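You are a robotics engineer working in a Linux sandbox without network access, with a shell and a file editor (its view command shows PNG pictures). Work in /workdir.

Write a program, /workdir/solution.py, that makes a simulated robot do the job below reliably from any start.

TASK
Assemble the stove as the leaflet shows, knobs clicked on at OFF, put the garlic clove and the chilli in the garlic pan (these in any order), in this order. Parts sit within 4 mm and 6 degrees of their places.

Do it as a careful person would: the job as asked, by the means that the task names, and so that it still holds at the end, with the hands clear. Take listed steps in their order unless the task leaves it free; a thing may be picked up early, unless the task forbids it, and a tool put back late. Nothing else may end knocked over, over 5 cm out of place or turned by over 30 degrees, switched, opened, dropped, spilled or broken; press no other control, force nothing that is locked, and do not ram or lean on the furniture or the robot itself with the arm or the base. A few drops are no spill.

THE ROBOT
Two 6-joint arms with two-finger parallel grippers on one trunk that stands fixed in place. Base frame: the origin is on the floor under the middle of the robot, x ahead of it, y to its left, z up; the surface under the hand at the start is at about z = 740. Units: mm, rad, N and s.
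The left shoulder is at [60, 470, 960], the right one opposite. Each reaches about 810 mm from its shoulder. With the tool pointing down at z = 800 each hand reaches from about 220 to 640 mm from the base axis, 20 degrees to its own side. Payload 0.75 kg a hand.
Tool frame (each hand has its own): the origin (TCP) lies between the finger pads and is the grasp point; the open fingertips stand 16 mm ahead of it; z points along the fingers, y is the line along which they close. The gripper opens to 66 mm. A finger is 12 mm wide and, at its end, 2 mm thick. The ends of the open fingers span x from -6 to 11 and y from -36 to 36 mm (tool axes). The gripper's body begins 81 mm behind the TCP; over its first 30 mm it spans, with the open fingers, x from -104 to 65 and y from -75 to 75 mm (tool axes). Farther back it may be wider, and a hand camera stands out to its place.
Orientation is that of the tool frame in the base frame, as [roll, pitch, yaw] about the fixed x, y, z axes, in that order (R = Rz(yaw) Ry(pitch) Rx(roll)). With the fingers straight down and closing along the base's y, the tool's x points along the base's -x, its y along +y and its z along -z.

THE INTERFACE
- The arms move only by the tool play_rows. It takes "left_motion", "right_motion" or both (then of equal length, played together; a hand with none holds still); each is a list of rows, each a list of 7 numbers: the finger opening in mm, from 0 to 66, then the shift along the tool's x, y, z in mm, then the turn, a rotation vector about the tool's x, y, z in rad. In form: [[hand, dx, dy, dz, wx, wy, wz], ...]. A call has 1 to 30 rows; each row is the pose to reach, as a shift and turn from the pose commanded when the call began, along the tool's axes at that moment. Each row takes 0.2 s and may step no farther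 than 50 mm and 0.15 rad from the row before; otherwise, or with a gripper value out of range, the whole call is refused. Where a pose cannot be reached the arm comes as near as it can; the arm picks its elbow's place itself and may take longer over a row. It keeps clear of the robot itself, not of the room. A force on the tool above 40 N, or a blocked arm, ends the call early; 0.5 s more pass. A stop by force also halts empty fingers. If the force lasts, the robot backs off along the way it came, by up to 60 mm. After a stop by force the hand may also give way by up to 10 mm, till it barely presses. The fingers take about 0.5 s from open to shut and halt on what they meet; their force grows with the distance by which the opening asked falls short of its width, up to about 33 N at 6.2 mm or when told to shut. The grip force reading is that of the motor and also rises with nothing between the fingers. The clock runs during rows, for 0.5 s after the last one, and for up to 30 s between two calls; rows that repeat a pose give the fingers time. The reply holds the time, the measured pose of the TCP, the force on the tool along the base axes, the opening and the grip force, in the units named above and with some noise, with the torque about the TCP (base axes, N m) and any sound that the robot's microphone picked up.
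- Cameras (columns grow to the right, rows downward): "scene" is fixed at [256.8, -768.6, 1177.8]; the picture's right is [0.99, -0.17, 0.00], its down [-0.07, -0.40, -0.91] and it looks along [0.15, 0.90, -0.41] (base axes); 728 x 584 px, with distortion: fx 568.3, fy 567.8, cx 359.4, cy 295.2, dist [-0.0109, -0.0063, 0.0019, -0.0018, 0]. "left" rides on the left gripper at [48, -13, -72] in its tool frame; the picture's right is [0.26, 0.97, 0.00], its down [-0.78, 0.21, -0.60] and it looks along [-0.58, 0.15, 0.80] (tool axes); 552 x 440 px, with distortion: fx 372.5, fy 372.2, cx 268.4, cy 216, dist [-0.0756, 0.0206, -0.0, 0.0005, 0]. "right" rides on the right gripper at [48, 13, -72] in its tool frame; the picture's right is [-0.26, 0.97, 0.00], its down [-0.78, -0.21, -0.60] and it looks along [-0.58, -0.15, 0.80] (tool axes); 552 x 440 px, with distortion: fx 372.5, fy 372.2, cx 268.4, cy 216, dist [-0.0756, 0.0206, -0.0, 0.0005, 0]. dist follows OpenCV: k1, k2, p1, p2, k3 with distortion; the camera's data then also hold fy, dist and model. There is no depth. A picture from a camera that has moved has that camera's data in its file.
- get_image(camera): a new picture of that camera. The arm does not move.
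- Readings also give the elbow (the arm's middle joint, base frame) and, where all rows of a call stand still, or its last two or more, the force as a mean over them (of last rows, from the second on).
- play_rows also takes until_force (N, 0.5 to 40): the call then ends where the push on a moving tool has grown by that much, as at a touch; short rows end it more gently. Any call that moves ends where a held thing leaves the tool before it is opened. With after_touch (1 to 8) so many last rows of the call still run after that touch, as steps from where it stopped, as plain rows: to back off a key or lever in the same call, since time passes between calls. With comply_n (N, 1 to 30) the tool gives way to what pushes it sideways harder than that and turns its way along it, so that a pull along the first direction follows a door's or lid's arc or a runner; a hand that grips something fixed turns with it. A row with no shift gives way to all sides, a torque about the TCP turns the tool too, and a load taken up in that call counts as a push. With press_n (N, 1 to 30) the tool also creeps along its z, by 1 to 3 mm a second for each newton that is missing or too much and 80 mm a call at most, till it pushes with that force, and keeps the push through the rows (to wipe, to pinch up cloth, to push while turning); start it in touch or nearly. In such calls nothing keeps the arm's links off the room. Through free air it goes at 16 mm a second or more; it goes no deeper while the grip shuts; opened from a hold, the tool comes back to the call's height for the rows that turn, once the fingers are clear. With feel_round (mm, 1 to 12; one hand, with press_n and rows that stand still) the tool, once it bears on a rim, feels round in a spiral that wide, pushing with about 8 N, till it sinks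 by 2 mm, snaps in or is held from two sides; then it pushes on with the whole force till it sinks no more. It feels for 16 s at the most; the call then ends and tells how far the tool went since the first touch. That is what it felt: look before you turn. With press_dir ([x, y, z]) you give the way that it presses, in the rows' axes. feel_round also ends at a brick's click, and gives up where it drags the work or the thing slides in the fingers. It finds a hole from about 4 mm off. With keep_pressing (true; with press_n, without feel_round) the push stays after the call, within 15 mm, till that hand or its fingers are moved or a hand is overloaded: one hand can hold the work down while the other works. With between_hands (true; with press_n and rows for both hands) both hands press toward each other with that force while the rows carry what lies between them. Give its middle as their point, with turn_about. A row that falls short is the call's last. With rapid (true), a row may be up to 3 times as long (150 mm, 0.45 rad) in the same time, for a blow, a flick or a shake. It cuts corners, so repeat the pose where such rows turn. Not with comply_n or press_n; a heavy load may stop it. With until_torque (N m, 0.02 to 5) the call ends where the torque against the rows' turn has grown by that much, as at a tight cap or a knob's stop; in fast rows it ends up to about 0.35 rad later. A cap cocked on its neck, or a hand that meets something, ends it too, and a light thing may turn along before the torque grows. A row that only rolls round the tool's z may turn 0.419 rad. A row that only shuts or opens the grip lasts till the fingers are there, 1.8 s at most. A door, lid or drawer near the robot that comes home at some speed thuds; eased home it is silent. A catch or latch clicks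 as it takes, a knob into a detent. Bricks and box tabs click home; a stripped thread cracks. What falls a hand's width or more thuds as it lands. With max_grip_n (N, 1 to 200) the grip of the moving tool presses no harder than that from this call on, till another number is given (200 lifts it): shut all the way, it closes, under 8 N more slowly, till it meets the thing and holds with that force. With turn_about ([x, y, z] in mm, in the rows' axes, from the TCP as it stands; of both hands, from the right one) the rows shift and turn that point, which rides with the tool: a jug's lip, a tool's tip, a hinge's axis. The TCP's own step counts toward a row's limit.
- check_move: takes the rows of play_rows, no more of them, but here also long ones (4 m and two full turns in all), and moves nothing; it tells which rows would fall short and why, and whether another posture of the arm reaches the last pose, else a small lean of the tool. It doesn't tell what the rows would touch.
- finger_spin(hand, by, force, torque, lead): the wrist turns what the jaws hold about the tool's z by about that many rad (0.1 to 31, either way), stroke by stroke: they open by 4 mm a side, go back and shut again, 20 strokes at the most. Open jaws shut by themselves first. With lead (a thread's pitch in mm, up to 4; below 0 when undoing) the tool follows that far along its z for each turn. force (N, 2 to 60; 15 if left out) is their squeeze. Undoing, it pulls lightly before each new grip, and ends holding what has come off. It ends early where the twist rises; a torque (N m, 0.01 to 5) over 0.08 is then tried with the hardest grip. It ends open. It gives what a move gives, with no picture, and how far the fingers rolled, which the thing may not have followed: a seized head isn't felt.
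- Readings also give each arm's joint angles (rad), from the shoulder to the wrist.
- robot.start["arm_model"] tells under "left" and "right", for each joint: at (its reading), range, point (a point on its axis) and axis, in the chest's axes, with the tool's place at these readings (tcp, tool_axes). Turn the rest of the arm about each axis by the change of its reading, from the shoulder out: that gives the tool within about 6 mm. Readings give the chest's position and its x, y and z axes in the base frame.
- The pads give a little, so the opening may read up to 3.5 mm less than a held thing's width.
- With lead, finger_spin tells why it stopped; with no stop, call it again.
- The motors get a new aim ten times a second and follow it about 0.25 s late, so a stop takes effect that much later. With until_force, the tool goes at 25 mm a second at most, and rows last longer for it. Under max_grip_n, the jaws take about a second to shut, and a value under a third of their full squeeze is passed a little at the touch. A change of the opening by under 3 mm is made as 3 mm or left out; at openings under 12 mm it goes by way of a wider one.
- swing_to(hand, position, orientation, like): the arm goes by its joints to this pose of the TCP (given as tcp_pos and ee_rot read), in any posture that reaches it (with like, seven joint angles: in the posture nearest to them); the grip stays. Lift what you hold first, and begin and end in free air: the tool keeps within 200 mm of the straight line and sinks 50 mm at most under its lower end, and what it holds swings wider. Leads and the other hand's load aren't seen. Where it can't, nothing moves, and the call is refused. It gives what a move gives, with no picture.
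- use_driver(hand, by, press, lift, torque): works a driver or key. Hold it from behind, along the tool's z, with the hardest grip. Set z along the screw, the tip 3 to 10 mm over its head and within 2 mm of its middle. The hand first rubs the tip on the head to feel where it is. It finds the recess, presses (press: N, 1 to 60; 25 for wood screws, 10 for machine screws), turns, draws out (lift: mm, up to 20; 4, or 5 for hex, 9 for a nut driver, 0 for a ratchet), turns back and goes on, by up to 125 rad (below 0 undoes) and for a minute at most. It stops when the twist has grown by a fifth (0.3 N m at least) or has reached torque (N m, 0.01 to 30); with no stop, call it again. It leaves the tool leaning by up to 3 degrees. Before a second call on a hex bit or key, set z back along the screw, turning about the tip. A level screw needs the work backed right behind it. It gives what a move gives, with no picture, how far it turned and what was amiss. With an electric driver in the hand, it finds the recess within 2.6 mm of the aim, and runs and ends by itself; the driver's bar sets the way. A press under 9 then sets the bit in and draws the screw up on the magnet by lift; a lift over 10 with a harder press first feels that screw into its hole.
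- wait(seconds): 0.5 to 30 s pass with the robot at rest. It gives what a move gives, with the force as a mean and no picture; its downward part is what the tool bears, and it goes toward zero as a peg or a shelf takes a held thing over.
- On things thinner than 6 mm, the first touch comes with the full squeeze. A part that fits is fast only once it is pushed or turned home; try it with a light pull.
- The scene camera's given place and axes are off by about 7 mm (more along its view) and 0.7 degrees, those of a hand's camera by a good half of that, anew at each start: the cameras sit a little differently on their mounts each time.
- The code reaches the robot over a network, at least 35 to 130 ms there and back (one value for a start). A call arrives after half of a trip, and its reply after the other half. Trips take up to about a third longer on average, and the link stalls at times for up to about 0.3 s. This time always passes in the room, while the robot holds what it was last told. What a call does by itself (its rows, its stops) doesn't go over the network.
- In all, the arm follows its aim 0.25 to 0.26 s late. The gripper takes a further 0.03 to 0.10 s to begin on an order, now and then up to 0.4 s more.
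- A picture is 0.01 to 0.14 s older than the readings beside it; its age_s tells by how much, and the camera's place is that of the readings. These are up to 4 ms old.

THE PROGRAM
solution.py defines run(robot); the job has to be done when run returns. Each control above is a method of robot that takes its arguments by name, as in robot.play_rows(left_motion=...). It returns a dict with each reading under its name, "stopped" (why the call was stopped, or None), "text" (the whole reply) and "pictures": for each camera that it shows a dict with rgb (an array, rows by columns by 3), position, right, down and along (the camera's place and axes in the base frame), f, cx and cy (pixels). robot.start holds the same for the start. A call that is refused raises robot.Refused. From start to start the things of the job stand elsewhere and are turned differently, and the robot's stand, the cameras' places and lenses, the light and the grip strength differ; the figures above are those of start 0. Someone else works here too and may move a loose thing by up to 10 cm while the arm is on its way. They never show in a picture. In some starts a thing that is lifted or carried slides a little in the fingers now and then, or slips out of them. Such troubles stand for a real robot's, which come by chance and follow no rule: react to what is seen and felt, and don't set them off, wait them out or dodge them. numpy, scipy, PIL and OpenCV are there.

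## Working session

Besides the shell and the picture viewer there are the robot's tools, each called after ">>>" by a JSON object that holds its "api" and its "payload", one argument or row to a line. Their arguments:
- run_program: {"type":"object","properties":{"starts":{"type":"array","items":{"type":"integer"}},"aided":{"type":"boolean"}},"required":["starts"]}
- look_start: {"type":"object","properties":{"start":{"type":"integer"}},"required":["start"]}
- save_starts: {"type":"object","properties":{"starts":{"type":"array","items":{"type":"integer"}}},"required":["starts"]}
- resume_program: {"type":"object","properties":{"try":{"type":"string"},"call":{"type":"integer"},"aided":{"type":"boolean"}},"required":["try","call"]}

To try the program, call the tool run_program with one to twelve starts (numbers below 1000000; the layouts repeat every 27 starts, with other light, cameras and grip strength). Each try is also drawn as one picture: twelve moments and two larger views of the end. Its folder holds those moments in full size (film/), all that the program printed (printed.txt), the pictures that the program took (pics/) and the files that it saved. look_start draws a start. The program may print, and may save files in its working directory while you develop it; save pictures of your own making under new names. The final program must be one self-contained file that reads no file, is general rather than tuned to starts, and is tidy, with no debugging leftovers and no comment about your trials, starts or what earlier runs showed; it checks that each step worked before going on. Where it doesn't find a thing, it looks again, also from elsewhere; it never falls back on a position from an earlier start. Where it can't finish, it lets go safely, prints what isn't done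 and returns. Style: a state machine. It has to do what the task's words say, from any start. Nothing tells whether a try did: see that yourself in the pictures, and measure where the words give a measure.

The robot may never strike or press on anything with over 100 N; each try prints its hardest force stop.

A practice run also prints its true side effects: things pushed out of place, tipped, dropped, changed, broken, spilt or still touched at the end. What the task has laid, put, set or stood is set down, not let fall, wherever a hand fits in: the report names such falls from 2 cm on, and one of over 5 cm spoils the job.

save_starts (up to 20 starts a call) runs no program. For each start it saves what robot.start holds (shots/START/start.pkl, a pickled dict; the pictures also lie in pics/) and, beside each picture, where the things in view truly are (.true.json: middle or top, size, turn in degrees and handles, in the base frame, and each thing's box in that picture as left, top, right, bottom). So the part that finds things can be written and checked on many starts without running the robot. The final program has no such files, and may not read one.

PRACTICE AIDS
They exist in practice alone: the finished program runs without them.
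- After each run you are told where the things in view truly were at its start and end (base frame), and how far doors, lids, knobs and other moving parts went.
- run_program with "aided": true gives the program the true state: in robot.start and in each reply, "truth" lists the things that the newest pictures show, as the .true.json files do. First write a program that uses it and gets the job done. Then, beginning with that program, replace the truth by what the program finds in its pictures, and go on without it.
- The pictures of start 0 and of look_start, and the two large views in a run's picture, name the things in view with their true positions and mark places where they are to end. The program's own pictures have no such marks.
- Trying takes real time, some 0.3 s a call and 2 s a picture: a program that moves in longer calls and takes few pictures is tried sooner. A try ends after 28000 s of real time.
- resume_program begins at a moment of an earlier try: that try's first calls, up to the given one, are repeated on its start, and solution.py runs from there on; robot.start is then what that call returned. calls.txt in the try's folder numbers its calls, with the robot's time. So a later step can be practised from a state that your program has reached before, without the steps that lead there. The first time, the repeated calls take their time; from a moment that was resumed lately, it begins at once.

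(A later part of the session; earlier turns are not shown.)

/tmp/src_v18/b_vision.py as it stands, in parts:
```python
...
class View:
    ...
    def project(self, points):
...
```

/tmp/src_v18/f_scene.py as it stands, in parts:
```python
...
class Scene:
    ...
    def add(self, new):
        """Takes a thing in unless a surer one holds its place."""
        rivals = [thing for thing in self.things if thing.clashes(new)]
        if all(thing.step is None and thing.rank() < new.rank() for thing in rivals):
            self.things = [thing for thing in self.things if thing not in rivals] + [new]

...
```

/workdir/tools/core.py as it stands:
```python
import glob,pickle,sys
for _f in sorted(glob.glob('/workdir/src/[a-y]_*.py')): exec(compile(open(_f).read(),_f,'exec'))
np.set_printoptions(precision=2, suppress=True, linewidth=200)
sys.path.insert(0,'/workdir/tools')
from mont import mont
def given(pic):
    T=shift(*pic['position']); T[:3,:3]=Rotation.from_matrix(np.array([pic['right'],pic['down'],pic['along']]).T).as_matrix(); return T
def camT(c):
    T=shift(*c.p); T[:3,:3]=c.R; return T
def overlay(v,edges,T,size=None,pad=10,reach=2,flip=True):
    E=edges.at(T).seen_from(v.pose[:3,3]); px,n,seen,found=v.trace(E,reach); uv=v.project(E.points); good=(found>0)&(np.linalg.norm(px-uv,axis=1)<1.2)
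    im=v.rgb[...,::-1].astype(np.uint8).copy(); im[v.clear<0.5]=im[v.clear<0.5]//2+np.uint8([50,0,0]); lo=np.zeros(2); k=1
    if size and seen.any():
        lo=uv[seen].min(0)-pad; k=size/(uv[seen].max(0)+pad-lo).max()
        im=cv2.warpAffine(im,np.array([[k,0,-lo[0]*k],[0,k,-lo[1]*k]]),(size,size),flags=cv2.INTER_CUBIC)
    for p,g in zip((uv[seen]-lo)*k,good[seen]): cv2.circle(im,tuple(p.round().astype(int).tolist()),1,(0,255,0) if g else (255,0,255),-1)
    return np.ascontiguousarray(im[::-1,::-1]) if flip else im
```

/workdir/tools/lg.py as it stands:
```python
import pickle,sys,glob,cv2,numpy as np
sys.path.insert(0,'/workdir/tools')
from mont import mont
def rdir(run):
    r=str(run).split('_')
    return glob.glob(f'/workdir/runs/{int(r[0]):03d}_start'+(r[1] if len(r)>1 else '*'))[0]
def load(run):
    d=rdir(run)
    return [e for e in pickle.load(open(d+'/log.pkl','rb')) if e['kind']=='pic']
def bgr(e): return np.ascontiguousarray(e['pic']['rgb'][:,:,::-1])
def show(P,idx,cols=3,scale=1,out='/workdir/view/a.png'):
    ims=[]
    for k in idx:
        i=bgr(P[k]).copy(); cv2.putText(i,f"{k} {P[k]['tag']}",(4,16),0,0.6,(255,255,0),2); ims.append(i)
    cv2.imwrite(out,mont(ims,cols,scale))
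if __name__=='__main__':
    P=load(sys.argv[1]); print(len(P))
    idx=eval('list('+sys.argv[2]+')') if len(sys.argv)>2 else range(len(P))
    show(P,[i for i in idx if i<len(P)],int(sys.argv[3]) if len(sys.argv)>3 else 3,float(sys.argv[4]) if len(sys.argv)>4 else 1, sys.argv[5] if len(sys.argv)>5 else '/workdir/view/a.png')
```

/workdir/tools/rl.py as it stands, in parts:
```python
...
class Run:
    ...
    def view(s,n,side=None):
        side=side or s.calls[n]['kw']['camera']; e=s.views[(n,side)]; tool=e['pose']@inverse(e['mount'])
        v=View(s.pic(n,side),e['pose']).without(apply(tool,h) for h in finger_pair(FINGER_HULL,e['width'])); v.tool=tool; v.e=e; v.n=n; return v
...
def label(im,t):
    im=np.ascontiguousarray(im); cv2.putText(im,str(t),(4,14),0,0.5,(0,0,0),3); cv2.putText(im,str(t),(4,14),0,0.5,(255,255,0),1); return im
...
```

>>> {"api": "run_program", "payload": {
  "starts": [2,7,13],
  "aided": true
}}

```text
start 2: the program ran to its end; ended at 635 s after 300 calls; force stops 0; side effects: ts clove was dropped, not set down; ts chilli was dropped, not set down; garlic clove was let fall 9 cm into its place; chilli was let fall 10 cm into its place; picture: runs/020_start2/film.png
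truly, at the start (base frame, mm): table stove body middle [367.0, 240.0, 780.0], turned -90.0 degrees; drip bowl middle [580.0, -125.0, 757.0], turned -90.0 degrees; large burner head middle [283.0, -80.0, 766.0], turned -90.0 degrees; large burner cap middle [385.0, -242.0, 749.0], turned -90.0 degrees; pan support middle [564.0, 619.0, 761.0], turned -94.0 degrees; drip bowl middle [408.0, -125.0, 757.0], turned -90.0 degrees; small burner head middle [620.0, -245.0, 766.0], turned -90.0 degrees; small burner cap middle [283.0, -160.0, 749.0], turned -90.0 degrees; pan support middle [357.0, 632.0, 761.0], turned -94.0 degrees; stirring spoon middle [531.0, -308.0, 757.0], turned -90.0 degrees; garlic pan middle [662.0, 205.0, 770.0], turned -91.0 degrees; stove knob middle [283.0, -235.0, 756.0], turned -65.0 degrees; stove knob middle [283.0, -300.0, 756.0], turned -130.0 degrees; garlic clove middle [456.0, -245.0, 753.0], turned -20.0 degrees; pan top [663.0, 269.0, 744.0], turned -91.0 degrees; chilli middle [541.0, -244.0, 752.0], turned 5.0 degrees
truly, at the end (base frame, mm): table stove body middle [367.0, 240.0, 780.0], turned -90.0 degrees; drip bowl middle [579.0, -123.0, 757.0], turned -89.0 degrees; large burner head middle [277.0, -123.0, 768.0], turned -87.0 degrees; large burner cap middle [357.0, -213.0, 749.0], turned -98.0 degrees; pan support middle [564.0, 619.0, 761.0], turned -94.0 degrees; drip bowl middle [407.0, -139.0, 757.0], turned -77.0 degrees; small burner head middle [649.0, -192.0, 770.0], turned 56.0 degrees; small burner cap middle [258.0, -193.0, 758.0], turned 37.0 degrees; pan support middle [357.0, 632.0, 761.0], turned -94.0 degrees; stirring spoon middle [531.0, -300.0, 757.0], turned -104.0 degrees; garlic pan middle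 [662.0, 205.0, 770.0], turned -91.0 degrees; stove knob middle [288.0, -219.0, 756.0], turned -56.0 degrees; stove knob middle [264.0, -286.0, 756.0], turned -131.0 degrees; garlic clove middle [453.0, -253.0, 753.0], turned -18.0 degrees; chilli middle [529.0, -209.0, 751.0], turned 78.0 degrees; dishcloth middle [364.0, -553.0, 753.0], its own corners [[505.0, -520.0, 741.0], [444.0, -665.0, 741.0], [248.0, -548.0, 741.0], [300.0, -392.0, 741.0]], 41% lying open
All done.

start 7: the program ran to its end; ended at 610 s after 287 calls; force stops 0; side effects: ts clove was dropped, not set down; ts chilli was dropped, not set down; garlic clove was let fall 8 cm into its place; chilli was let fall 9 cm into its place; picture: runs/020_start7/film.png
truly, at the start (base frame, mm): table stove body middle [411.0, 294.0, 780.0], turned -95.0 degrees; drip bowl middle [631.0, -91.0, 757.0], turned -94.0 degrees; large burner head middle [338.0, -25.0, 766.0], turned -94.0 degrees; large burner cap middle [428.0, -194.0, 749.0], turned -94.0 degrees; pan support middle [609.0, 678.0, 761.0], turned -91.0 degrees; drip bowl middle [459.0, -79.0, 757.0], turned -94.0 degrees; small burner head middle [662.0, -214.0, 766.0], turned -94.0 degrees; small burner cap middle [332.0, -105.0, 749.0], turned -94.0 degrees; pan support middle [401.0, 681.0, 761.0], turned -91.0 degrees; stirring spoon middle [568.0, -270.0, 757.0], turned -94.0 degrees; garlic pan middle [714.0, 210.0, 770.0], turned -89.0 degrees; stove knob middle [327.0, -180.0, 756.0], turned -69.0 degrees; stove knob middle [322.0, -244.0, 756.0], turned -134.0 degrees; garlic clove middle [498.0, -202.0, 753.0], turned -24.0 degrees; pan top [713.0, 274.0, 744.0], turned -89.0 degrees; chilli middle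 [583.0, -207.0, 752.0], turned 1.0 degrees
truly, at the end (base frame, mm): table stove body middle [411.0, 294.0, 780.0], turned -95.0 degrees; drip bowl middle [628.0, -97.0, 757.0], turned -99.0 degrees; large burner head middle [311.0, 14.0, 774.0], turned 170.0 degrees; large burner cap middle [406.0, -147.0, 766.0], turned -115.0 degrees; pan support middle [609.0, 678.0, 761.0], turned -91.0 degrees; drip bowl middle [460.0, -79.0, 757.0], turned -94.0 degrees; small burner head middle [687.0, -244.0, 765.0], turned -174.0 degrees; small burner cap middle [337.0, -118.0, 749.0], turned -94.0 degrees; pan support middle [401.0, 681.0, 761.0], turned -91.0 degrees; stirring spoon middle [551.0, -245.0, 758.0], turned -90.0 degrees; garlic pan middle [714.0, 210.0, 770.0], turned -89.0 degrees; stove knob middle [326.0, -183.0, 756.0], turned -51.0 degrees; stove knob middle [306.0, -230.0, 756.0], turned -135.0 degrees; garlic clove middle [430.0, -183.0, 751.0], turned 155.0 degrees; pan top [713.0, 274.0, 744.0], turned -89.0 degrees; chilli middle [588.0, -207.0, 751.0], turned -16.0 degrees
All done.

start 13: the program ran to its end; ended at 588 s after 283 calls; force stops 0; side effects: ts chilli was dropped, not set down; ts clove was dropped, not set down; garlic clove was let fall 8 cm into its place; chilli was let fall 10 cm into its place; picture: runs/020_start13/film.png
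truly, at the start (base frame, mm): table stove body middle [434.0, 195.0, 780.0], turned -87.0 degrees; drip bowl middle [631.0, -195.0, 757.0], turned -93.0 degrees; large burner head middle [337.0, -133.0, 766.0], turned -93.0 degrees; large burner cap middle [429.0, -300.0, 749.0], turned -93.0 degrees; pan support middle [611.0, 577.0, 761.0], turned -91.0 degrees; drip bowl middle [459.0, -185.0, 757.0], turned -93.0 degrees; small burner head middle [664.0, -317.0, 766.0], turned -93.0 degrees; small burner cap middle [332.0, -213.0, 749.0], turned -93.0 degrees; pan support middle [403.0, 581.0, 761.0], turned -91.0 degrees; stirring spoon middle [571.0, -375.0, 757.0], turned -93.0 degrees; garlic pan middle [709.0, 134.0, 770.0], turned -86.0 degrees; stove knob middle [328.0, -287.0, 756.0], turned -68.0 degrees; stove knob middle [324.0, -352.0, 756.0], turned -133.0 degrees; garlic clove middle [500.0, -307.0, 753.0], turned -23.0 degrees; pan top [704.0, 198.0, 744.0], turned -86.0 degrees; chilli middle [585.0, -311.0, 752.0], turned 2.0 degrees
truly, at the end (base frame, mm): table stove body middle [434.0, 195.0, 780.0], turned -87.0 degrees; drip bowl middle [628.0, -205.0, 757.0], turned -88.0 degrees; large burner head middle [479.0, -210.0, 769.0], turned -169.0 degrees; large burner cap middle [428.0, -305.0, 749.0], turned -93.0 degrees; pan support middle [611.0, 577.0, 761.0], turned -91.0 degrees; drip bowl middle [463.0, -185.0, 757.0], turned -97.0 degrees; small burner head middle [637.0, -307.0, 764.0], turned -160.0 degrees; small burner cap middle [319.0, -230.0, 749.0], turned -93.0 degrees; pan support middle [403.0, 581.0, 761.0], turned -91.0 degrees; stirring spoon middle [613.0, -382.0, 756.0], turned -90.0 degrees; garlic pan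 middle [709.0, 134.0, 770.0], turned -86.0 degrees; stove knob middle [327.0, -295.0, 756.0], turned -77.0 degrees; stove knob middle [299.0, -375.0, 761.0], turned 34.0 degrees; garlic clove middle [428.0, -351.0, 751.0], turned -101.0 degrees; chilli middle [600.0, -342.0, 750.0], turned -18.0 degrees; dishcloth middle [414.0, -603.0, 753.0], its own corners [[555.0, -570.0, 741.0], [494.0, -715.0, 741.0], [298.0, -598.0, 741.0], [350.0, -442.0, 741.0]], 41% lying open
All done.
```

```bash
cd /workdir/tools; grep -h DROP ../runs/020_start*/out.txt | sort | cut -c6-; cat > t52.py <<'E'
from rl import *
ims=[]
for name in sys.argv[2:]:
    r=Run(name); seen=set()
    for e in r.log:
        if e['t']=='fallen' and not e.get('wide') and (e['truth'].get('tilt') or 0)>int(sys.argv[1]):
            key=(e['kind'],tuple(e['p'].round())); seen_n=sum(k==key for k,_ in seen)
            if seen_n>=2: continue
            seen.add((key,e['n'])); v=r.view(e['n']); c=v.project(e['p']); im=v.rgb[...,::-1].astype(np.uint8)
            k=1.2; im=cv2.warpAffine(im,np.array([[k,0,100-c[0]*k],[0,k,100-c[1]*k]]),(200,200),flags=cv2.INTER_CUBIC)
            ims.append(label(im,f"{name} {e['n']} t{e['truth']['tilt']}"))
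while len(ims)%8: ims.append(np.zeros_like(ims[0]))
cv2.imwrite('/workdir/view/m.png',np.vstack([np.hstack(ims[i:i+8]) for i in range(0,len(ims),8)]))
E
python t52.py 8 20_2 20_7 20_13 18_3
```

```text
chilli by -49 [ 137.7 -545.   750. ] moved 35 tilt 161
chilli by -70 [ 162. -449.  751.] moved 33 tilt 108
chilli by 30 [ 220.  -483.7  751. ] moved 13 tilt 36
drip bowl by -54 [  40. -379.  757.] moved 61 tilt 0
drip bowl by -54 [ 250.3 -370.6  757. ] moved 68 tilt 0
drip bowl by -55 [ 172.8 -409.6  757. ] moved 61 tilt 0
garlic clove by 30 [  86. -493.  753.] moved 12 tilt 0
garlic clove by 43 [ -34.6 -544.9  751. ] moved 87 tilt 157
garlic clove by 47 [  60.5 -473.5  751. ] moved 63 tilt 157
large burner cap by -70 [  33.5 -439.8  767. ] moved 51 tilt 40
large burner cap by -77 [ -10. -453.  749.] moved 43 tilt 0
large burner cap by 29 [ -32.2 -499.   749. ] moved 9 tilt 0
large burner head by -29 [ -93. -364.  770.] moved 43 tilt 45
large burner head by -53 [ -75.2 -287.7  774. ] moved 49 tilt 180
large burner head by 78 [  23.7 -406.8  769. ] moved 136 tilt 76
small burner cap by -29 [ -37.8 -416.9  749. ] moved 15 tilt 0
small burner cap by -37 [-100. -452.  755.] moved 56 tilt 164
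small burner cap by 41 [-137.1 -418.4  749. ] moved 25 tilt 0
small burner head by 34 [ 177.8 -506.   764. ] moved 33 tilt 76
small burner head by 39 [ 299.  -502.9  770. ] moved 17 tilt 52
small burner head by 60 [ 282. -432.  770.] moved 55 tilt 138
stirring spoon by -42 [ 186.4 -524.7  758. ] moved 67 tilt 18
stirring spoon by -50 [ 149.6 -585.6  756. ] moved 94 tilt 3
stirring spoon by 43 [ 164. -540.  757.] moved 26 tilt 0
stove knob by -37 [ -58.9 -531.2  756. ] moved 21 tilt 0
stove knob by -42 [ -79. -459.  756.] moved 13 tilt 0
stove knob by -54 [-132.5 -483.7  756. ] moved 9 tilt 0
stove knob by -70 [-164.6 -562.2  761. ] moved 38 tilt 106
stove knob by 47 [-103. -526.  756.] moved 32 tilt 0
stove knob by 60 [ -43.1 -482.6  756. ] moved 6 tilt 0
```

View /workdir/view/m.png

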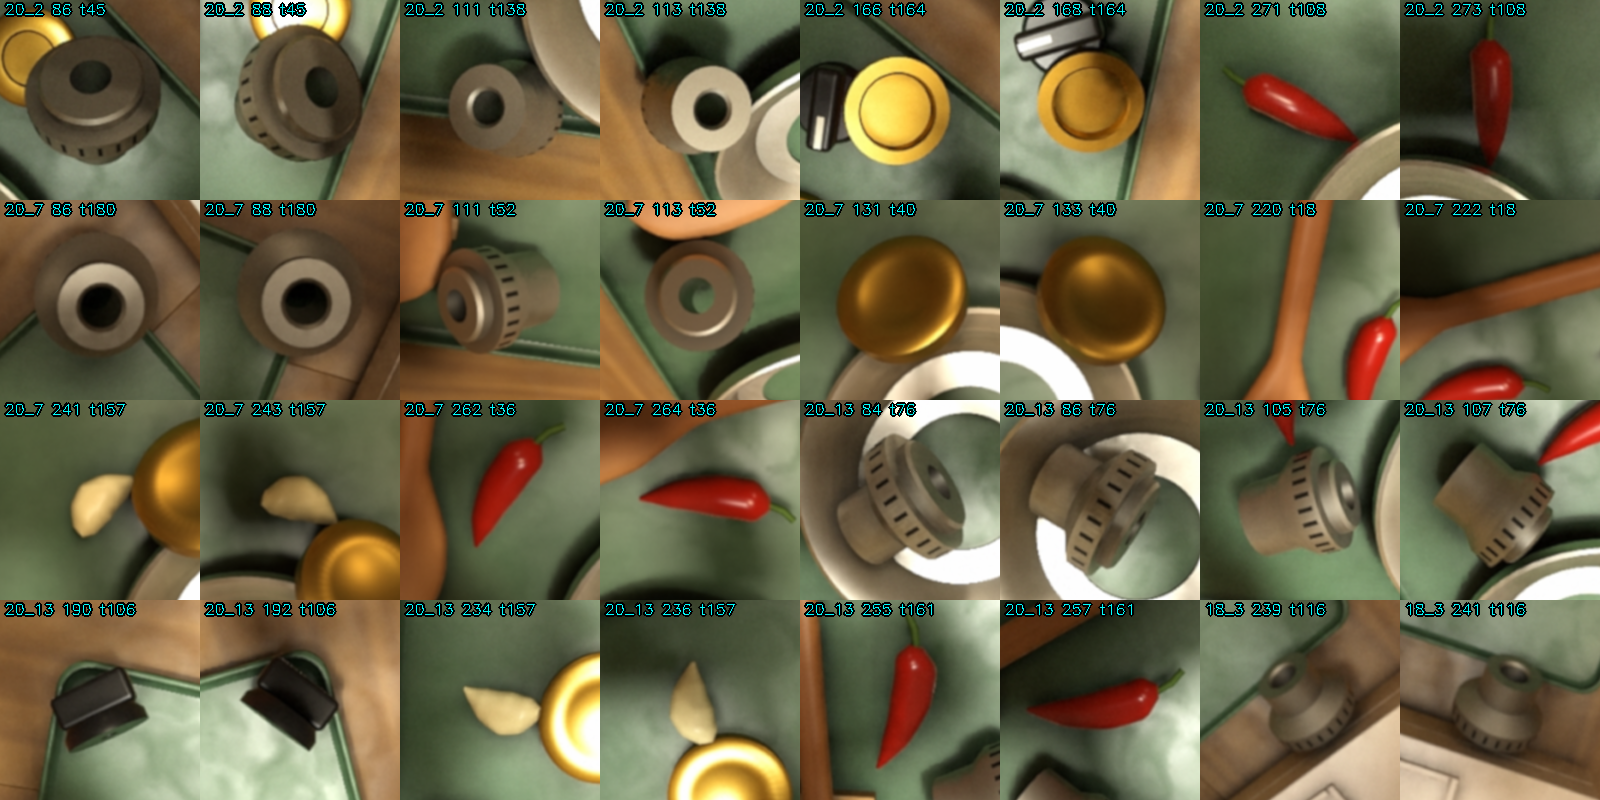

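```bash
cd /workdir; wc -l src/*.py; cat src/a_geometry.py src/b_vision.py src/c_stove.py
```

```text
  137 src/a_geometry.py
  272 src/b_vision.py
   65 src/c_stove.py
  205 src/d_arm.py
  231 src/e_parts.py
  102 src/f_scene.py
   63 src/g_setup.py
  154 src/h_plan.py
  451 src/i_job.py
 1680 total
"""Assembles the two-burner table stove as its leaflet shows and puts garlic and chilli in the pan.

Units are mm and rad; poses are 4 x 4 matrices in the base frame unless named otherwise.
"""
import copy
import enum
import itertools

import cv2
import numpy as np
from scipy.optimize import least_squares
from scipy.spatial.transform import Rotation


# ---------------------------------------------------------------- geometry

def shift(x=0.0, y=0.0, z=0.0):
    pose = np.eye(4)
    pose[:3, 3] = x, y, z
    return pose


def turn(x=0.0, y=0.0, z=0.0):
    pose = np.eye(4)
    pose[:3, :3] = cv2.Rodrigues(np.array([x, y, z], float))[0]
    return pose


def from_vector(vector):
    """Pose from three shifts and a rotation vector."""
    pose = turn(*vector[3:])
    pose[:3, 3] = vector[:3]
    return pose


def to_vector(pose):
    return np.r_[pose[:3, 3], Rotation.from_matrix(pose[:3, :3]).as_rotvec()]


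def inverse(pose):
    back = np.eye(4)
    back[:3, :3] = pose[:3, :3].T
    back[:3, 3] = -pose[:3, :3].T @ pose[:3, 3]
    return back


def apply(pose, points):
    return np.asarray(points, float) @ pose[:3, :3].T + pose[:3, 3]


def moved(pose, offset):
    """The pose shifted along the base axes."""
    return shift(*offset) @ pose


def blend(start, end, part):
    step = to_vector(inverse(start) @ end)
    return start @ from_vector(step * part)


def heading(pose):
    return np.arctan2(pose[1, 0], pose[0, 0])


def lean(pose):
    """Angle between a thing's own z axis and the vertical."""
    return np.arccos(np.clip(pose[2, 2], -1, 1))


def rocked(point, way, angle):
    """A turn about a level line through the point, by which what lies along this way sinks."""
    return shift(*point) @ turn(*angle * np.cross([0, 0, 1], way)) @ shift(*-point)


def upright(x, y, z, yaw=0.0):
    return shift(x, y, z) @ turn(z=yaw)


def wrap(angle, period=2 * np.pi):
    return (angle + period / 2) % period - period / 2


def unit(vectors):
    return vectors / (np.linalg.norm(vectors, axis=-1, keepdims=True) + 1e-9)


DOWN = np.diag([-1.0, 1.0, -1.0, 1.0])


# ---------------------------------------------------------------- arm kinematics

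UPPER_ARM = np.array([60.0, 0.0, 300.0])
FOREARM = 300.0
HAND = 199.8
FLANGE = turn(y=np.pi / 2)
JOINT_LOW = np.array([-2.9, -1.7, 0.40, -2.2, 0.25, -2.95])
JOINT_HIGH = np.array([2.9, 1.15, 2.72, 2.2, 2.08, 2.95])


def shoulder(mirror):
    return np.array([60.0, -470.0 * mirror, 960.0])


def forward(mirror, joints):
    """Tool pose at these joint angles; mirror is 1 for the right arm and -1 for the left."""
    return (shift(*shoulder(mirror)) @ turn(z=mirror * joints[0]) @ turn(y=joints[1]) @ shift(*UPPER_ARM)
            @ turn(y=joints[2] - np.pi / 2) @ shift(FOREARM) @ turn(x=mirror * joints[3])
            @ turn(y=joints[4]) @ turn(x=mirror * joints[5]) @ shift(HAND) @ FLANGE)


def backward(mirror, pose):
    """Joint angles for a tool pose with the elbow up; the arm is stretched if the pose is too far."""
    wrist = pose[:3, 3] - HAND * pose[:3, 2] - shoulder(mirror)
    bearing = np.arctan2(wrist[1], wrist[0])
    upper = np.linalg.norm(UPPER_ARM)
    crank = np.arctan2(UPPER_ARM[0], UPPER_ARM[2])
    bend = np.arccos(np.clip((wrist @ wrist - upper ** 2 - FOREARM ** 2) / (2 * upper * FOREARM), -1, 1))
    rise = (np.arctan2(wrist[2], np.hypot(wrist[0], wrist[1]))
            + np.arctan2(FOREARM * np.sin(bend), upper + FOREARM * np.cos(bend)))
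    rest = (turn(z=bearing) @ turn(y=bend - rise)).T[:3, :3] @ pose[:3, :3] @ FLANGE[:3, :3].T
    return np.array([mirror * bearing, np.pi / 2 - rise - crank, bend + crank,
                     mirror * np.arctan2(rest[1, 0], -rest[2, 0]), np.arccos(np.clip(rest[0, 0], -1, 1)),
                     mirror * np.arctan2(rest[0, 1], rest[0, 2])])


def loads(joints):
    """Roughly the torque in N m that the arm's own weight puts on each joint."""
    _, lift, bend, roll, nod, _ = joints
    slope = lift + bend - np.pi / 2
    elbow = 3.75 * np.cos(slope) + 0.7 * (np.cos(slope) * np.cos(nod) - np.sin(slope) * np.cos(roll) * np.sin(nod))
    return np.array([0, elbow + 1.3 * np.cos(lift) + 6.5 * np.sin(lift), elbow,
                     -0.7 * np.cos(slope) * np.sin(roll) * np.sin(nod),
                     0.7 * (np.cos(slope) * np.cos(roll) * np.cos(nod) - np.sin(slope) * np.sin(nod)), 0])


def within_limits(joints):
    return bool(np.all(joints > JOINT_LOW) and np.all(joints < JOINT_HIGH))


# ---------------------------------------------------------------- edge models and their fit to pictures

ANY, LIGHT, DARK, WARM, COLD = 0, 1, -1, 2, -2
FAINT = 0.02
WARMTH = np.array([1, -0.35, -0.65], np.float32)


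class Edges:
    """Points on a thing's edges, in its own frame.

    Each has a direction, a kind (the side to its left as seen from above is LIGHT, DARK, WARM, COLD or
    ANY) and the normal of a face that has to be turned to the camera for it to show. A point with a girth lies on the
    axis of a round rod and shows that far to its left.
    """

    def __init__(self, points, directions, kinds, faces=(0, 0, 1), girths=0.0):
        self.points = np.asarray(points, float)
        self.directions, self.faces = (np.broadcast_to(np.asarray(each, float), self.points.shape)
                                       for each in (directions, faces))
        self.kinds, self.girths = (np.broadcast_to(each, len(self.points)) for each in (kinds, girths))

    def __add__(self, other):
        return Edges(*(np.concatenate([mine, theirs]) for mine, theirs in zip(self.arrays(), other.arrays())))

    def __getitem__(self, chosen):
        return Edges(*(array[chosen] for array in self.arrays()))

    def arrays(self):
        return self.points, self.directions, self.kinds, self.faces, self.girths

    def at(self, pose):
        axes = pose[:3, :3].T
        return Edges(apply(pose, self.points), self.directions @ axes, self.kinds, self.faces @ axes, self.girths)

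    def seen_from(self, eye):
        left = unit(np.cross(self.directions, self.points - eye))
        return Edges(self.points + self.girths[:, None] * left, self.directions, self.kinds, self.faces)


def joined(pieces):
    pieces = list(pieces)
    return sum(pieces[1:], pieces[0])


def path(corners, z=None, kind=ANY, step=4.0, face=(0, 0, 1), closed=False):
    corners = np.array(corners, float)
    if z is not None:
        corners = np.c_[corners, np.full(len(corners), z)]
    if closed:
        corners = np.r_[corners, corners[:1]]
    pieces = []
    for start, end in zip(corners, corners[1:]):
        count = max(1, round(np.linalg.norm(end - start) / step))
        parts = (np.arange(count)[:, None] + 0.5) / count
        pieces.append(Edges(start + (end - start) * parts, unit(end - start), kind, face))
    return joined(pieces)


def rod(start, end, radius, kind=ANY, step=4.0):
    """Both outlines of a round rod that is of this kind."""
    axis = path([start, end], step=step)
    return joined(Edges(axis.points, axis.directions, -side * kind, girths=side * radius) for side in (1, -1))


def rounded(corners, z, kind, step=2.5):
    """The outline of a body with a rounded edge; corners are (x, y, rounding), counter-clockwise."""
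    line = path(corners, step=step, closed=True)
    along = unit(line.directions * [1, 1, 0])
    roundings = line.points[:, 2]
    core = line.points * [1, 1, 0] + [0, 0, z] + np.cross([0, 0, 1], along) * roundings[:, None]
    return Edges(core, along, kind, girths=-roundings)


def ring(radius, z, kind=ANY, outward=0.0, up=1.0, count=48):
    """A level circle, inside to the left; outward and up give the face that it belongs to."""
    angles = np.arange(count) * 2 * np.pi / count
    radial = np.c_[np.cos(angles), np.sin(angles), np.zeros(count)]
    return Edges(radial * radius + [0, 0, z], np.cross([0, 0, 1], radial), kind, radial * outward + [0, 0, up])


def rounded_ring(radius, z, rounding, kind, count):
    core = ring(radius - rounding, z, count=count)
    return Edges(core.points, core.directions, kind, girths=-rounding)


class Match:
    """A fitted pose with its information matrix; for each view and edge point, whether the point faces the
    camera, whether it is in view, and the strength of the edge that lies where it should."""

    def __init__(self, pose, information, facing, visible, strengths):
        self.pose, self.information = pose, information
        self.facing, self.visible, self.strengths = facing, visible, strengths
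        self.seen, self.found = self.shares(slice(None), FAINT)

    def shares(self, points, contrast):
        """The share of these points that is in view, and the share of that which shows with this contrast."""
        visible = self.visible[:, points].sum()
        found = np.minimum(self.strengths[:, points] / contrast, 1).sum()
        return visible / max(self.facing[:, points].sum(), 1), found / max(visible, 1)


class View:
    """One picture and the pose of the camera that took it."""

    def __init__(self, picture, pose):
        self.pose = pose
        self.light = cv2.GaussianBlur(picture["rgb"].astype(np.float32) ** 2, (0, 0), 0.8)
        self.rgb = np.sqrt(self.light)
        self.tones = np.log(self.rgb + 25)
        self.lens = np.array([[picture["f"], 0, picture["cx"]], [0, picture["fy"], picture["cy"]], [0, 0, 1]])
        self.distortion = np.array(picture["dist"], float)
        self.clear = np.zeros(self.rgb.shape[:2], np.float32)
        self.clear[2:-2, 2:-2] = 1

    def project(self, points):
        local = apply(inverse(self.pose), points)
        depth = np.maximum(local[..., 2], 1.0)
        x, y = local[..., 0] / depth, local[..., 1] / depth
        k1, k2, p1, p2 = self.distortion[:4]
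        square = np.minimum(x * x + y * y, 1.6)
        gain = 1 + k1 * square + k2 * square * square
        bent = np.stack([x * gain + 2 * p1 * x * y + p2 * (square + 2 * x * x),
                         y * gain + p1 * (square + 2 * y * y) + 2 * p2 * x * y], -1)
        pixels = np.clip(bent * np.diag(self.lens)[:2] + self.lens[:2, 2], -9999, 9999)
        return np.where(local[..., 2:] > 1, pixels, -9999)

    @staticmethod
    def sample(image, pixels):
        grid = pixels.astype(np.float32).reshape(len(pixels), -1, 2)
        values = cv2.remap(image, grid, None, cv2.INTER_LINEAR, borderMode=cv2.BORDER_REPLICATE)
        return values.reshape(pixels.shape[:-1] + image.shape[2:])

    def shows(self, points):
        return self.sample(self.clear, self.project(points)) > 0.99

    def colours(self, points):
        """Colours at those of the points that are in view."""
        return self.sample(self.rgb, self.project(points))[self.shows(points)]

    def without(self, hulls, margin=4):
        """This view with the parts left out that lie behind these sets of points."""
        view = copy.copy(self)
        view.clear = self.clear.copy()
        for points in hulls:
            points = points[apply(inverse(self.pose), points)[:, 2] > 5]
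            if len(points) >= 3:
                outline = cv2.convexHull(self.project(points).round().astype(np.int32))
                cv2.fillConvexPoly(view.clear, outline, 0)
                cv2.polylines(view.clear, [outline], True, 0, 2 * margin)
        return view

    def facing(self, edges):
        return (unit(self.pose[:3, 3] - edges.points) * unit(edges.faces)).sum(1) > 0.1

    def trace(self, edges, reach):
        """Seeks each edge point across its direction: pixels, normals, which are in view, strengths."""
        pixels = self.project(edges.points)
        along = unit(self.project(edges.points + 0.5 * edges.directions) - pixels)
        normals = np.c_[along[:, 1], -along[:, 0]]
        steps = np.arange(-reach - 1, reach + 1.1, 0.5)
        line = pixels[:, None] + normals[:, None] * steps[:, None]
        profile = sum(self.sample(self.light, line + aside * along[:, None]) for aside in (-1.2, 0, 1.2)) / 3
        level = cv2.dilate(profile, np.ones((1, 13)))[:, 1:-1]
        slope = (profile[:, 2:] - profile[:, :-2]) / (2 * level + 50 * np.sqrt(level) + 100)
        warmth = np.log(np.sqrt(profile) + 25) @ WARMTH
        kinds = edges.kinds[:, None]
        signed = np.sign(kinds) * np.where(np.abs(kinds) == WARM, warmth[:, 2:] - warmth[:, :-2], slope.mean(2))
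        strength = np.where(kinds == ANY, np.sqrt((slope ** 2).mean(2)), signed)
        steps, clear = steps[1:-1], self.sample(self.clear, line[:, 1:-1]) > 0.99
        peaks = np.zeros(strength.shape, bool)
        peaks[:, 1:-1] = (strength[:, 1:-1] >= strength[:, 2:]) & (strength[:, 1:-1] > strength[:, :-2])
        merit = np.where(peaks & clear & (strength > FAINT),
                         np.sqrt(np.abs(strength)) * np.exp(-0.5 * (steps / reach) ** 2), 0)
        rows, best = np.arange(len(pixels)), np.clip(merit.argmax(1), 1, len(steps) - 2)
        before, top, after = (strength[rows, best + k] for k in (-1, 0, 1))
        offsets = steps[best] + np.clip(0.25 * (before - after) / np.minimum(before - 2 * top + after, -1e-9), -0.5, 0.5)
        seen = self.facing(edges) & clear[:, len(steps) // 2]
        return pixels + normals * offsets[:, None], normals, seen, top * seen * (merit[rows, best] > 0)

    def locate(self, edges, spread, reaches):
        """Refines the camera's own pose by edges that are known to stand still."""
        match = fit([self], edges.at(inverse(self.pose)), self.pose, spread, reaches)
        match.pose = self.pose @ inverse(match.pose) @ self.pose
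        return match

    def plan(self, centre, z, radius, cell):
        """Pixels of a level square as seen from above; rows run along x and columns along y."""
        steps = np.arange(-round(radius / cell), round(radius / cell) + 1) * cell
        return self.project(np.stack(np.broadcast_arrays(centre[0] + steps[:, None], centre[1] + steps, z), -1))

    def edge_fields(self, centre, z, radius, cell):
        """For such a square: where it is in view, its edges by doubled angle, its steps of light and of warmth."""
        pixels = self.plan(centre, z, radius, cell)
        clear = cv2.erode((self.sample(self.clear, pixels) > 0.99).astype(np.float32), np.ones((3, 3)))
        tones = cv2.GaussianBlur(self.sample(self.tones, pixels), (0, 0), 0.7)
        dx, dy = np.gradient(tones, axis=(0, 1))
        gain = clear / ((dx * dx + dy * dy).mean(2) + 0.03 ** 2)
        fields = [(dx * dx - dy * dy).mean(2) * gain, (2 * dx * dy).mean(2) * gain]
        fields += [slope.mean(2) * np.sqrt(gain) for slope in (dx, dy)]
        dx, dy = dx @ WARMTH, dy @ WARMTH
        fields += [slope * clear / np.sqrt(dx * dx + dy * dy + 0.03 ** 2) for slope in (dx, dy)]
        return [clear] + [cv2.GaussianBlur(field, (0, 0), 0.7) for field in fields]

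    def search(self, edges, centre, radius, yaws, cell, count=6, share=0.7):
        """The likeliest upright poses, within radius of centre, of a thing standing at the height of centre."""
        edges = edges[(unit(edges.faces)[:, 2] > 0.3) & (np.abs(edges.directions[:, 2]) < 0.7)].seen_from((0, 0, 1e5))
        border = int(np.linalg.norm(edges.points[:, :2], axis=1).max() / cell) + 2
        half = max(1, round(radius / cell))
        size = 2 * half + 1
        levels = np.round(edges.points[:, 2] / 2) * 2
        fields = {level: self.edge_fields(centre, centre[2] + level, (half + border) * cell, cell)
                  for level in set(levels)}
        scores = np.zeros((len(yaws), size, size), np.float32)
        for score, yaw in zip(scores, yaws):
            turned = edges.at(turn(z=yaw))
            seen = np.zeros_like(score)
            corners = np.round(turned.points[:, :2] / cell).astype(int) + border
            for (row, column), (ny, nx, _), kind, level in zip(corners, (turned.directions * [1, -1, 0]).tolist(),
                                                                edges.kinds.tolist(), levels):
                clear, cosine, sine, light_x, light_y, warm_x, warm_y = (
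                    field[row:row + size, column:column + size] for field in fields[level])
                if kind == ANY:
                    score += (nx * nx - ny * ny) * cosine + 2 * nx * ny * sine
                elif abs(kind) == WARM:
                    score += kind / WARM * nx * warm_x + kind / WARM * ny * warm_y
                else:
                    score += kind * nx * light_x + kind * ny * light_y
                seen += clear
            score /= np.maximum(seen, share * len(corners))
        poses = []
        apart = max(2, border // 4)
        for _ in range(count):
            k, row, column = np.unravel_index(scores.argmax(), scores.shape)
            if scores[k, row, column] < 0.15:
                break
            poses.append(upright(centre[0] + (row - half) * cell, centre[1] + (column - half) * cell, centre[2], yaws[k]))
            alike = np.abs(wrap(np.array(yaws) - yaws[k])) < 0.5
            scores[alike, max(0, row - apart):row + apart + 1, max(0, column - apart):column + apart + 1] = 0
        return poses


def fit(views, edges, pose, spread, reaches, start=(0,) * 6):
    """Refines a thing's pose; spread is how far it may be off, as three shifts and three turns of its own.

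    A seventh unknown is by how many pixels light and warm patches look wider than they are.
    """
    prior = np.diag(1 / np.square(np.r_[spread, reaches[-1] / 2]))
    change, sides = np.r_[start, 0.0], np.sign(edges.kinds)
    for reach in reaches:
        now = pose @ from_vector(change[:6])
        shown = [edges.seen_from(apply(inverse(now), view.pose[:3, 3])) for view in views]
        traces = [view.trace(each.at(now), reach) for view, each in zip(views, shown)]
        pixels, normals, seen, strengths = map(np.array, zip(*traces))

        def misses(vector):
            there = pose @ from_vector(vector[:6])
            places = np.array([view.project(apply(there, each.points)) for view, each in zip(views, shown)])
            return (((places - pixels) * normals).sum(2) + vector[6] * sides).ravel()

        miss = misses(change)
        slopes = np.stack([(misses(change + 1e-4 * axis) - miss) / 1e-4 for axis in np.eye(7)], 1)
        for scale in (reach, reach / 2, reach / 3, reach / 3):
            weights = (strengths.ravel() > 0) / (1 + (miss / scale) ** 2) ** 2 / (0.4 + reach / 4) ** 2
            information = slopes.T @ (slopes * weights[:, None])
            change = change - np.linalg.solve(information + prior, slopes.T @ (weights * miss) + prior @ change)
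            miss = misses(change)
    pose = pose @ from_vector(change[:6])
    facing = np.array([view.facing(each.at(pose)) for view, each in zip(views, shown)])
    information = information[:6, :6] - np.outer(information[6, :6], information[6, :6]) / (information + prior)[6, 6]
    return Match(pose, information, facing | seen, seen, strengths * (np.abs(miss) < 0.6 * reach).reshape(seen.shape))


# ---------------------------------------------------------------- the stove body and the hand

TABLE_Z, TRAY_Z, TOP_Z = 740.0, 744.0, 810.0
HEAD_Z, BOWL_Z, CAP_Z, GRATE_Z = 784.6, 792.2, 821.8, 844.0
HALF_DEPTH, HALF_WIDTH = 140.0, 240.0
BURNER_X, SPINDLE_X, SIDE_Y = 35.0, -104.0, 130.0
LARGE, SMALL = 1, -1


def strokes(lines, y=0.0):
    """Both edges of the printed strokes along these lines."""
    middle = joined(path(line, TOP_Z + 0.3, step=2.0) for line in lines).at(shift(-0.15, y + 0.1))
    left = 0.55 * np.cross([0, 0, 1], middle.directions)
    return joined(Edges(middle.points + kind * left, middle.directions, kind, (0, 0, 1)) for kind in (LIGHT, DARK))


def oval(x, y, height, width):
    return [(x + height * np.cos(a), y + width * np.sin(a)) for a in np.linspace(0, 2 * np.pi, 13)]


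DIAL_LETTERS = [oval(-74.6, 6.6, 3.0, 2.9), [(-78, 1.2), (-71.6, 1.2), (-71.6, -3.4)],
                [(-78, -4.9), (-71.6, -4.9), (-71.6, -9.6)], [(-107.5, 35.3), (-99.3, 35.3)],
                [(-107.5, 30.0), (-99.3, 30.0)], [(-107.5, 26.2), (-99.3, 26.2)], [(-103.5, 34), (-103.5, 31.3)],
                [(-127.3, 5.7), (-133.4, 5.7), (-133.4, 1.3)], oval(-130.7, -3.1, 2.9, 2.7)]
NAME_LETTERS = [[(-99.8, 90.0), (-106.6, 90.0), (-106.6, 85.0)], [(-107, 83.5), (-100, 80.6), (-107, 77.7)],
                [(-107, 75.0), (-100.3, 75.0), (-100.3, 71.0)],
                [(-106.6, 53), (-106.6, 58.1), (-100.3, 58.1), (-100.3, 53)],
                [(-107, -177.4), (-100, -177.4)], [(-107, -183.6), (-100, -183.6)],
                [(-107, -186.4), (-100, -189.4), (-107, -192.5)], [(-99.8, -195.2), (-106.8, -195.2), (-106.8, -200)],
                [(-99.8, -202.0), (-106.8, -202.0), (-106.8, -207)]]
LETTERING = strokes(DIAL_LETTERS, SIDE_Y) + strokes(DIAL_LETTERS, -SIDE_Y) + strokes(NAME_LETTERS)


def rectangle(half_x, half_y):
    return [(half_x, half_y), (-half_x, half_y), (-half_x, -half_y), (half_x, -half_y)]


def circle(radius, z, count=16):
    return ring(radius, z, count=count).points


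CORNERS = rectangle(HALF_DEPTH - 0.2, HALF_WIDTH - 0.2)
OUTLINE = joined(path([CORNERS[k], CORNERS[(k + 1) % 4]], TOP_Z, LIGHT, 6.0, face)
                 for k, face in enumerate([(0, 0.8, 1), (0, 0, 1), (0, -0.8, 1), (1, 0, 0.9)]))
WELL = path(circle(68.2, TOP_Z), kind=DARK, step=6.5, closed=True)
STOVE = OUTLINE + WELL.at(shift(BURNER_X, SIDE_Y)) + WELL.at(shift(BURNER_X, -SIDE_Y))

OPEN = 66.0
PADS_X, TIPS_Z = 1.8, 14.0
MOUNTS = {"left": from_vector(np.array([47.2, -12.65, -72.95, -0.5439, -0.4186, 1.2643])),
          "right": from_vector(np.array([47.1, 12.65, -72.25, -0.4483, -0.5823, 1.7593]))}
FINGER_OUTLINE = np.array([(12.0, 11.8, -6.4), (7.4, 1.2, 16.8), (-2.8, 0.9, 16.1), (-16.4, 4.5, -23.4)])
FINGER_HULL = np.r_[FINGER_OUTLINE, [(19, 28, -40), (19, 5, -40), (-23, 6, -42), (-23, 30, -42), (29, 7, -62),
                                     (29, 28, -62), (-28, 9, -75), (-28, 28, -75)]]


def finger_pair(points, opening):
    return [(points + [0, opening / 2, 0]) * [1, side, 1] for side in (1, -1)]


def finger_edges(opening):
    return joined(path(outline, kind=kind, step=1.6, face=(0.5, 0, -1))
                  for outline, kind in zip(finger_pair(FINGER_OUTLINE, opening), (DARK, LIGHT)))
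```

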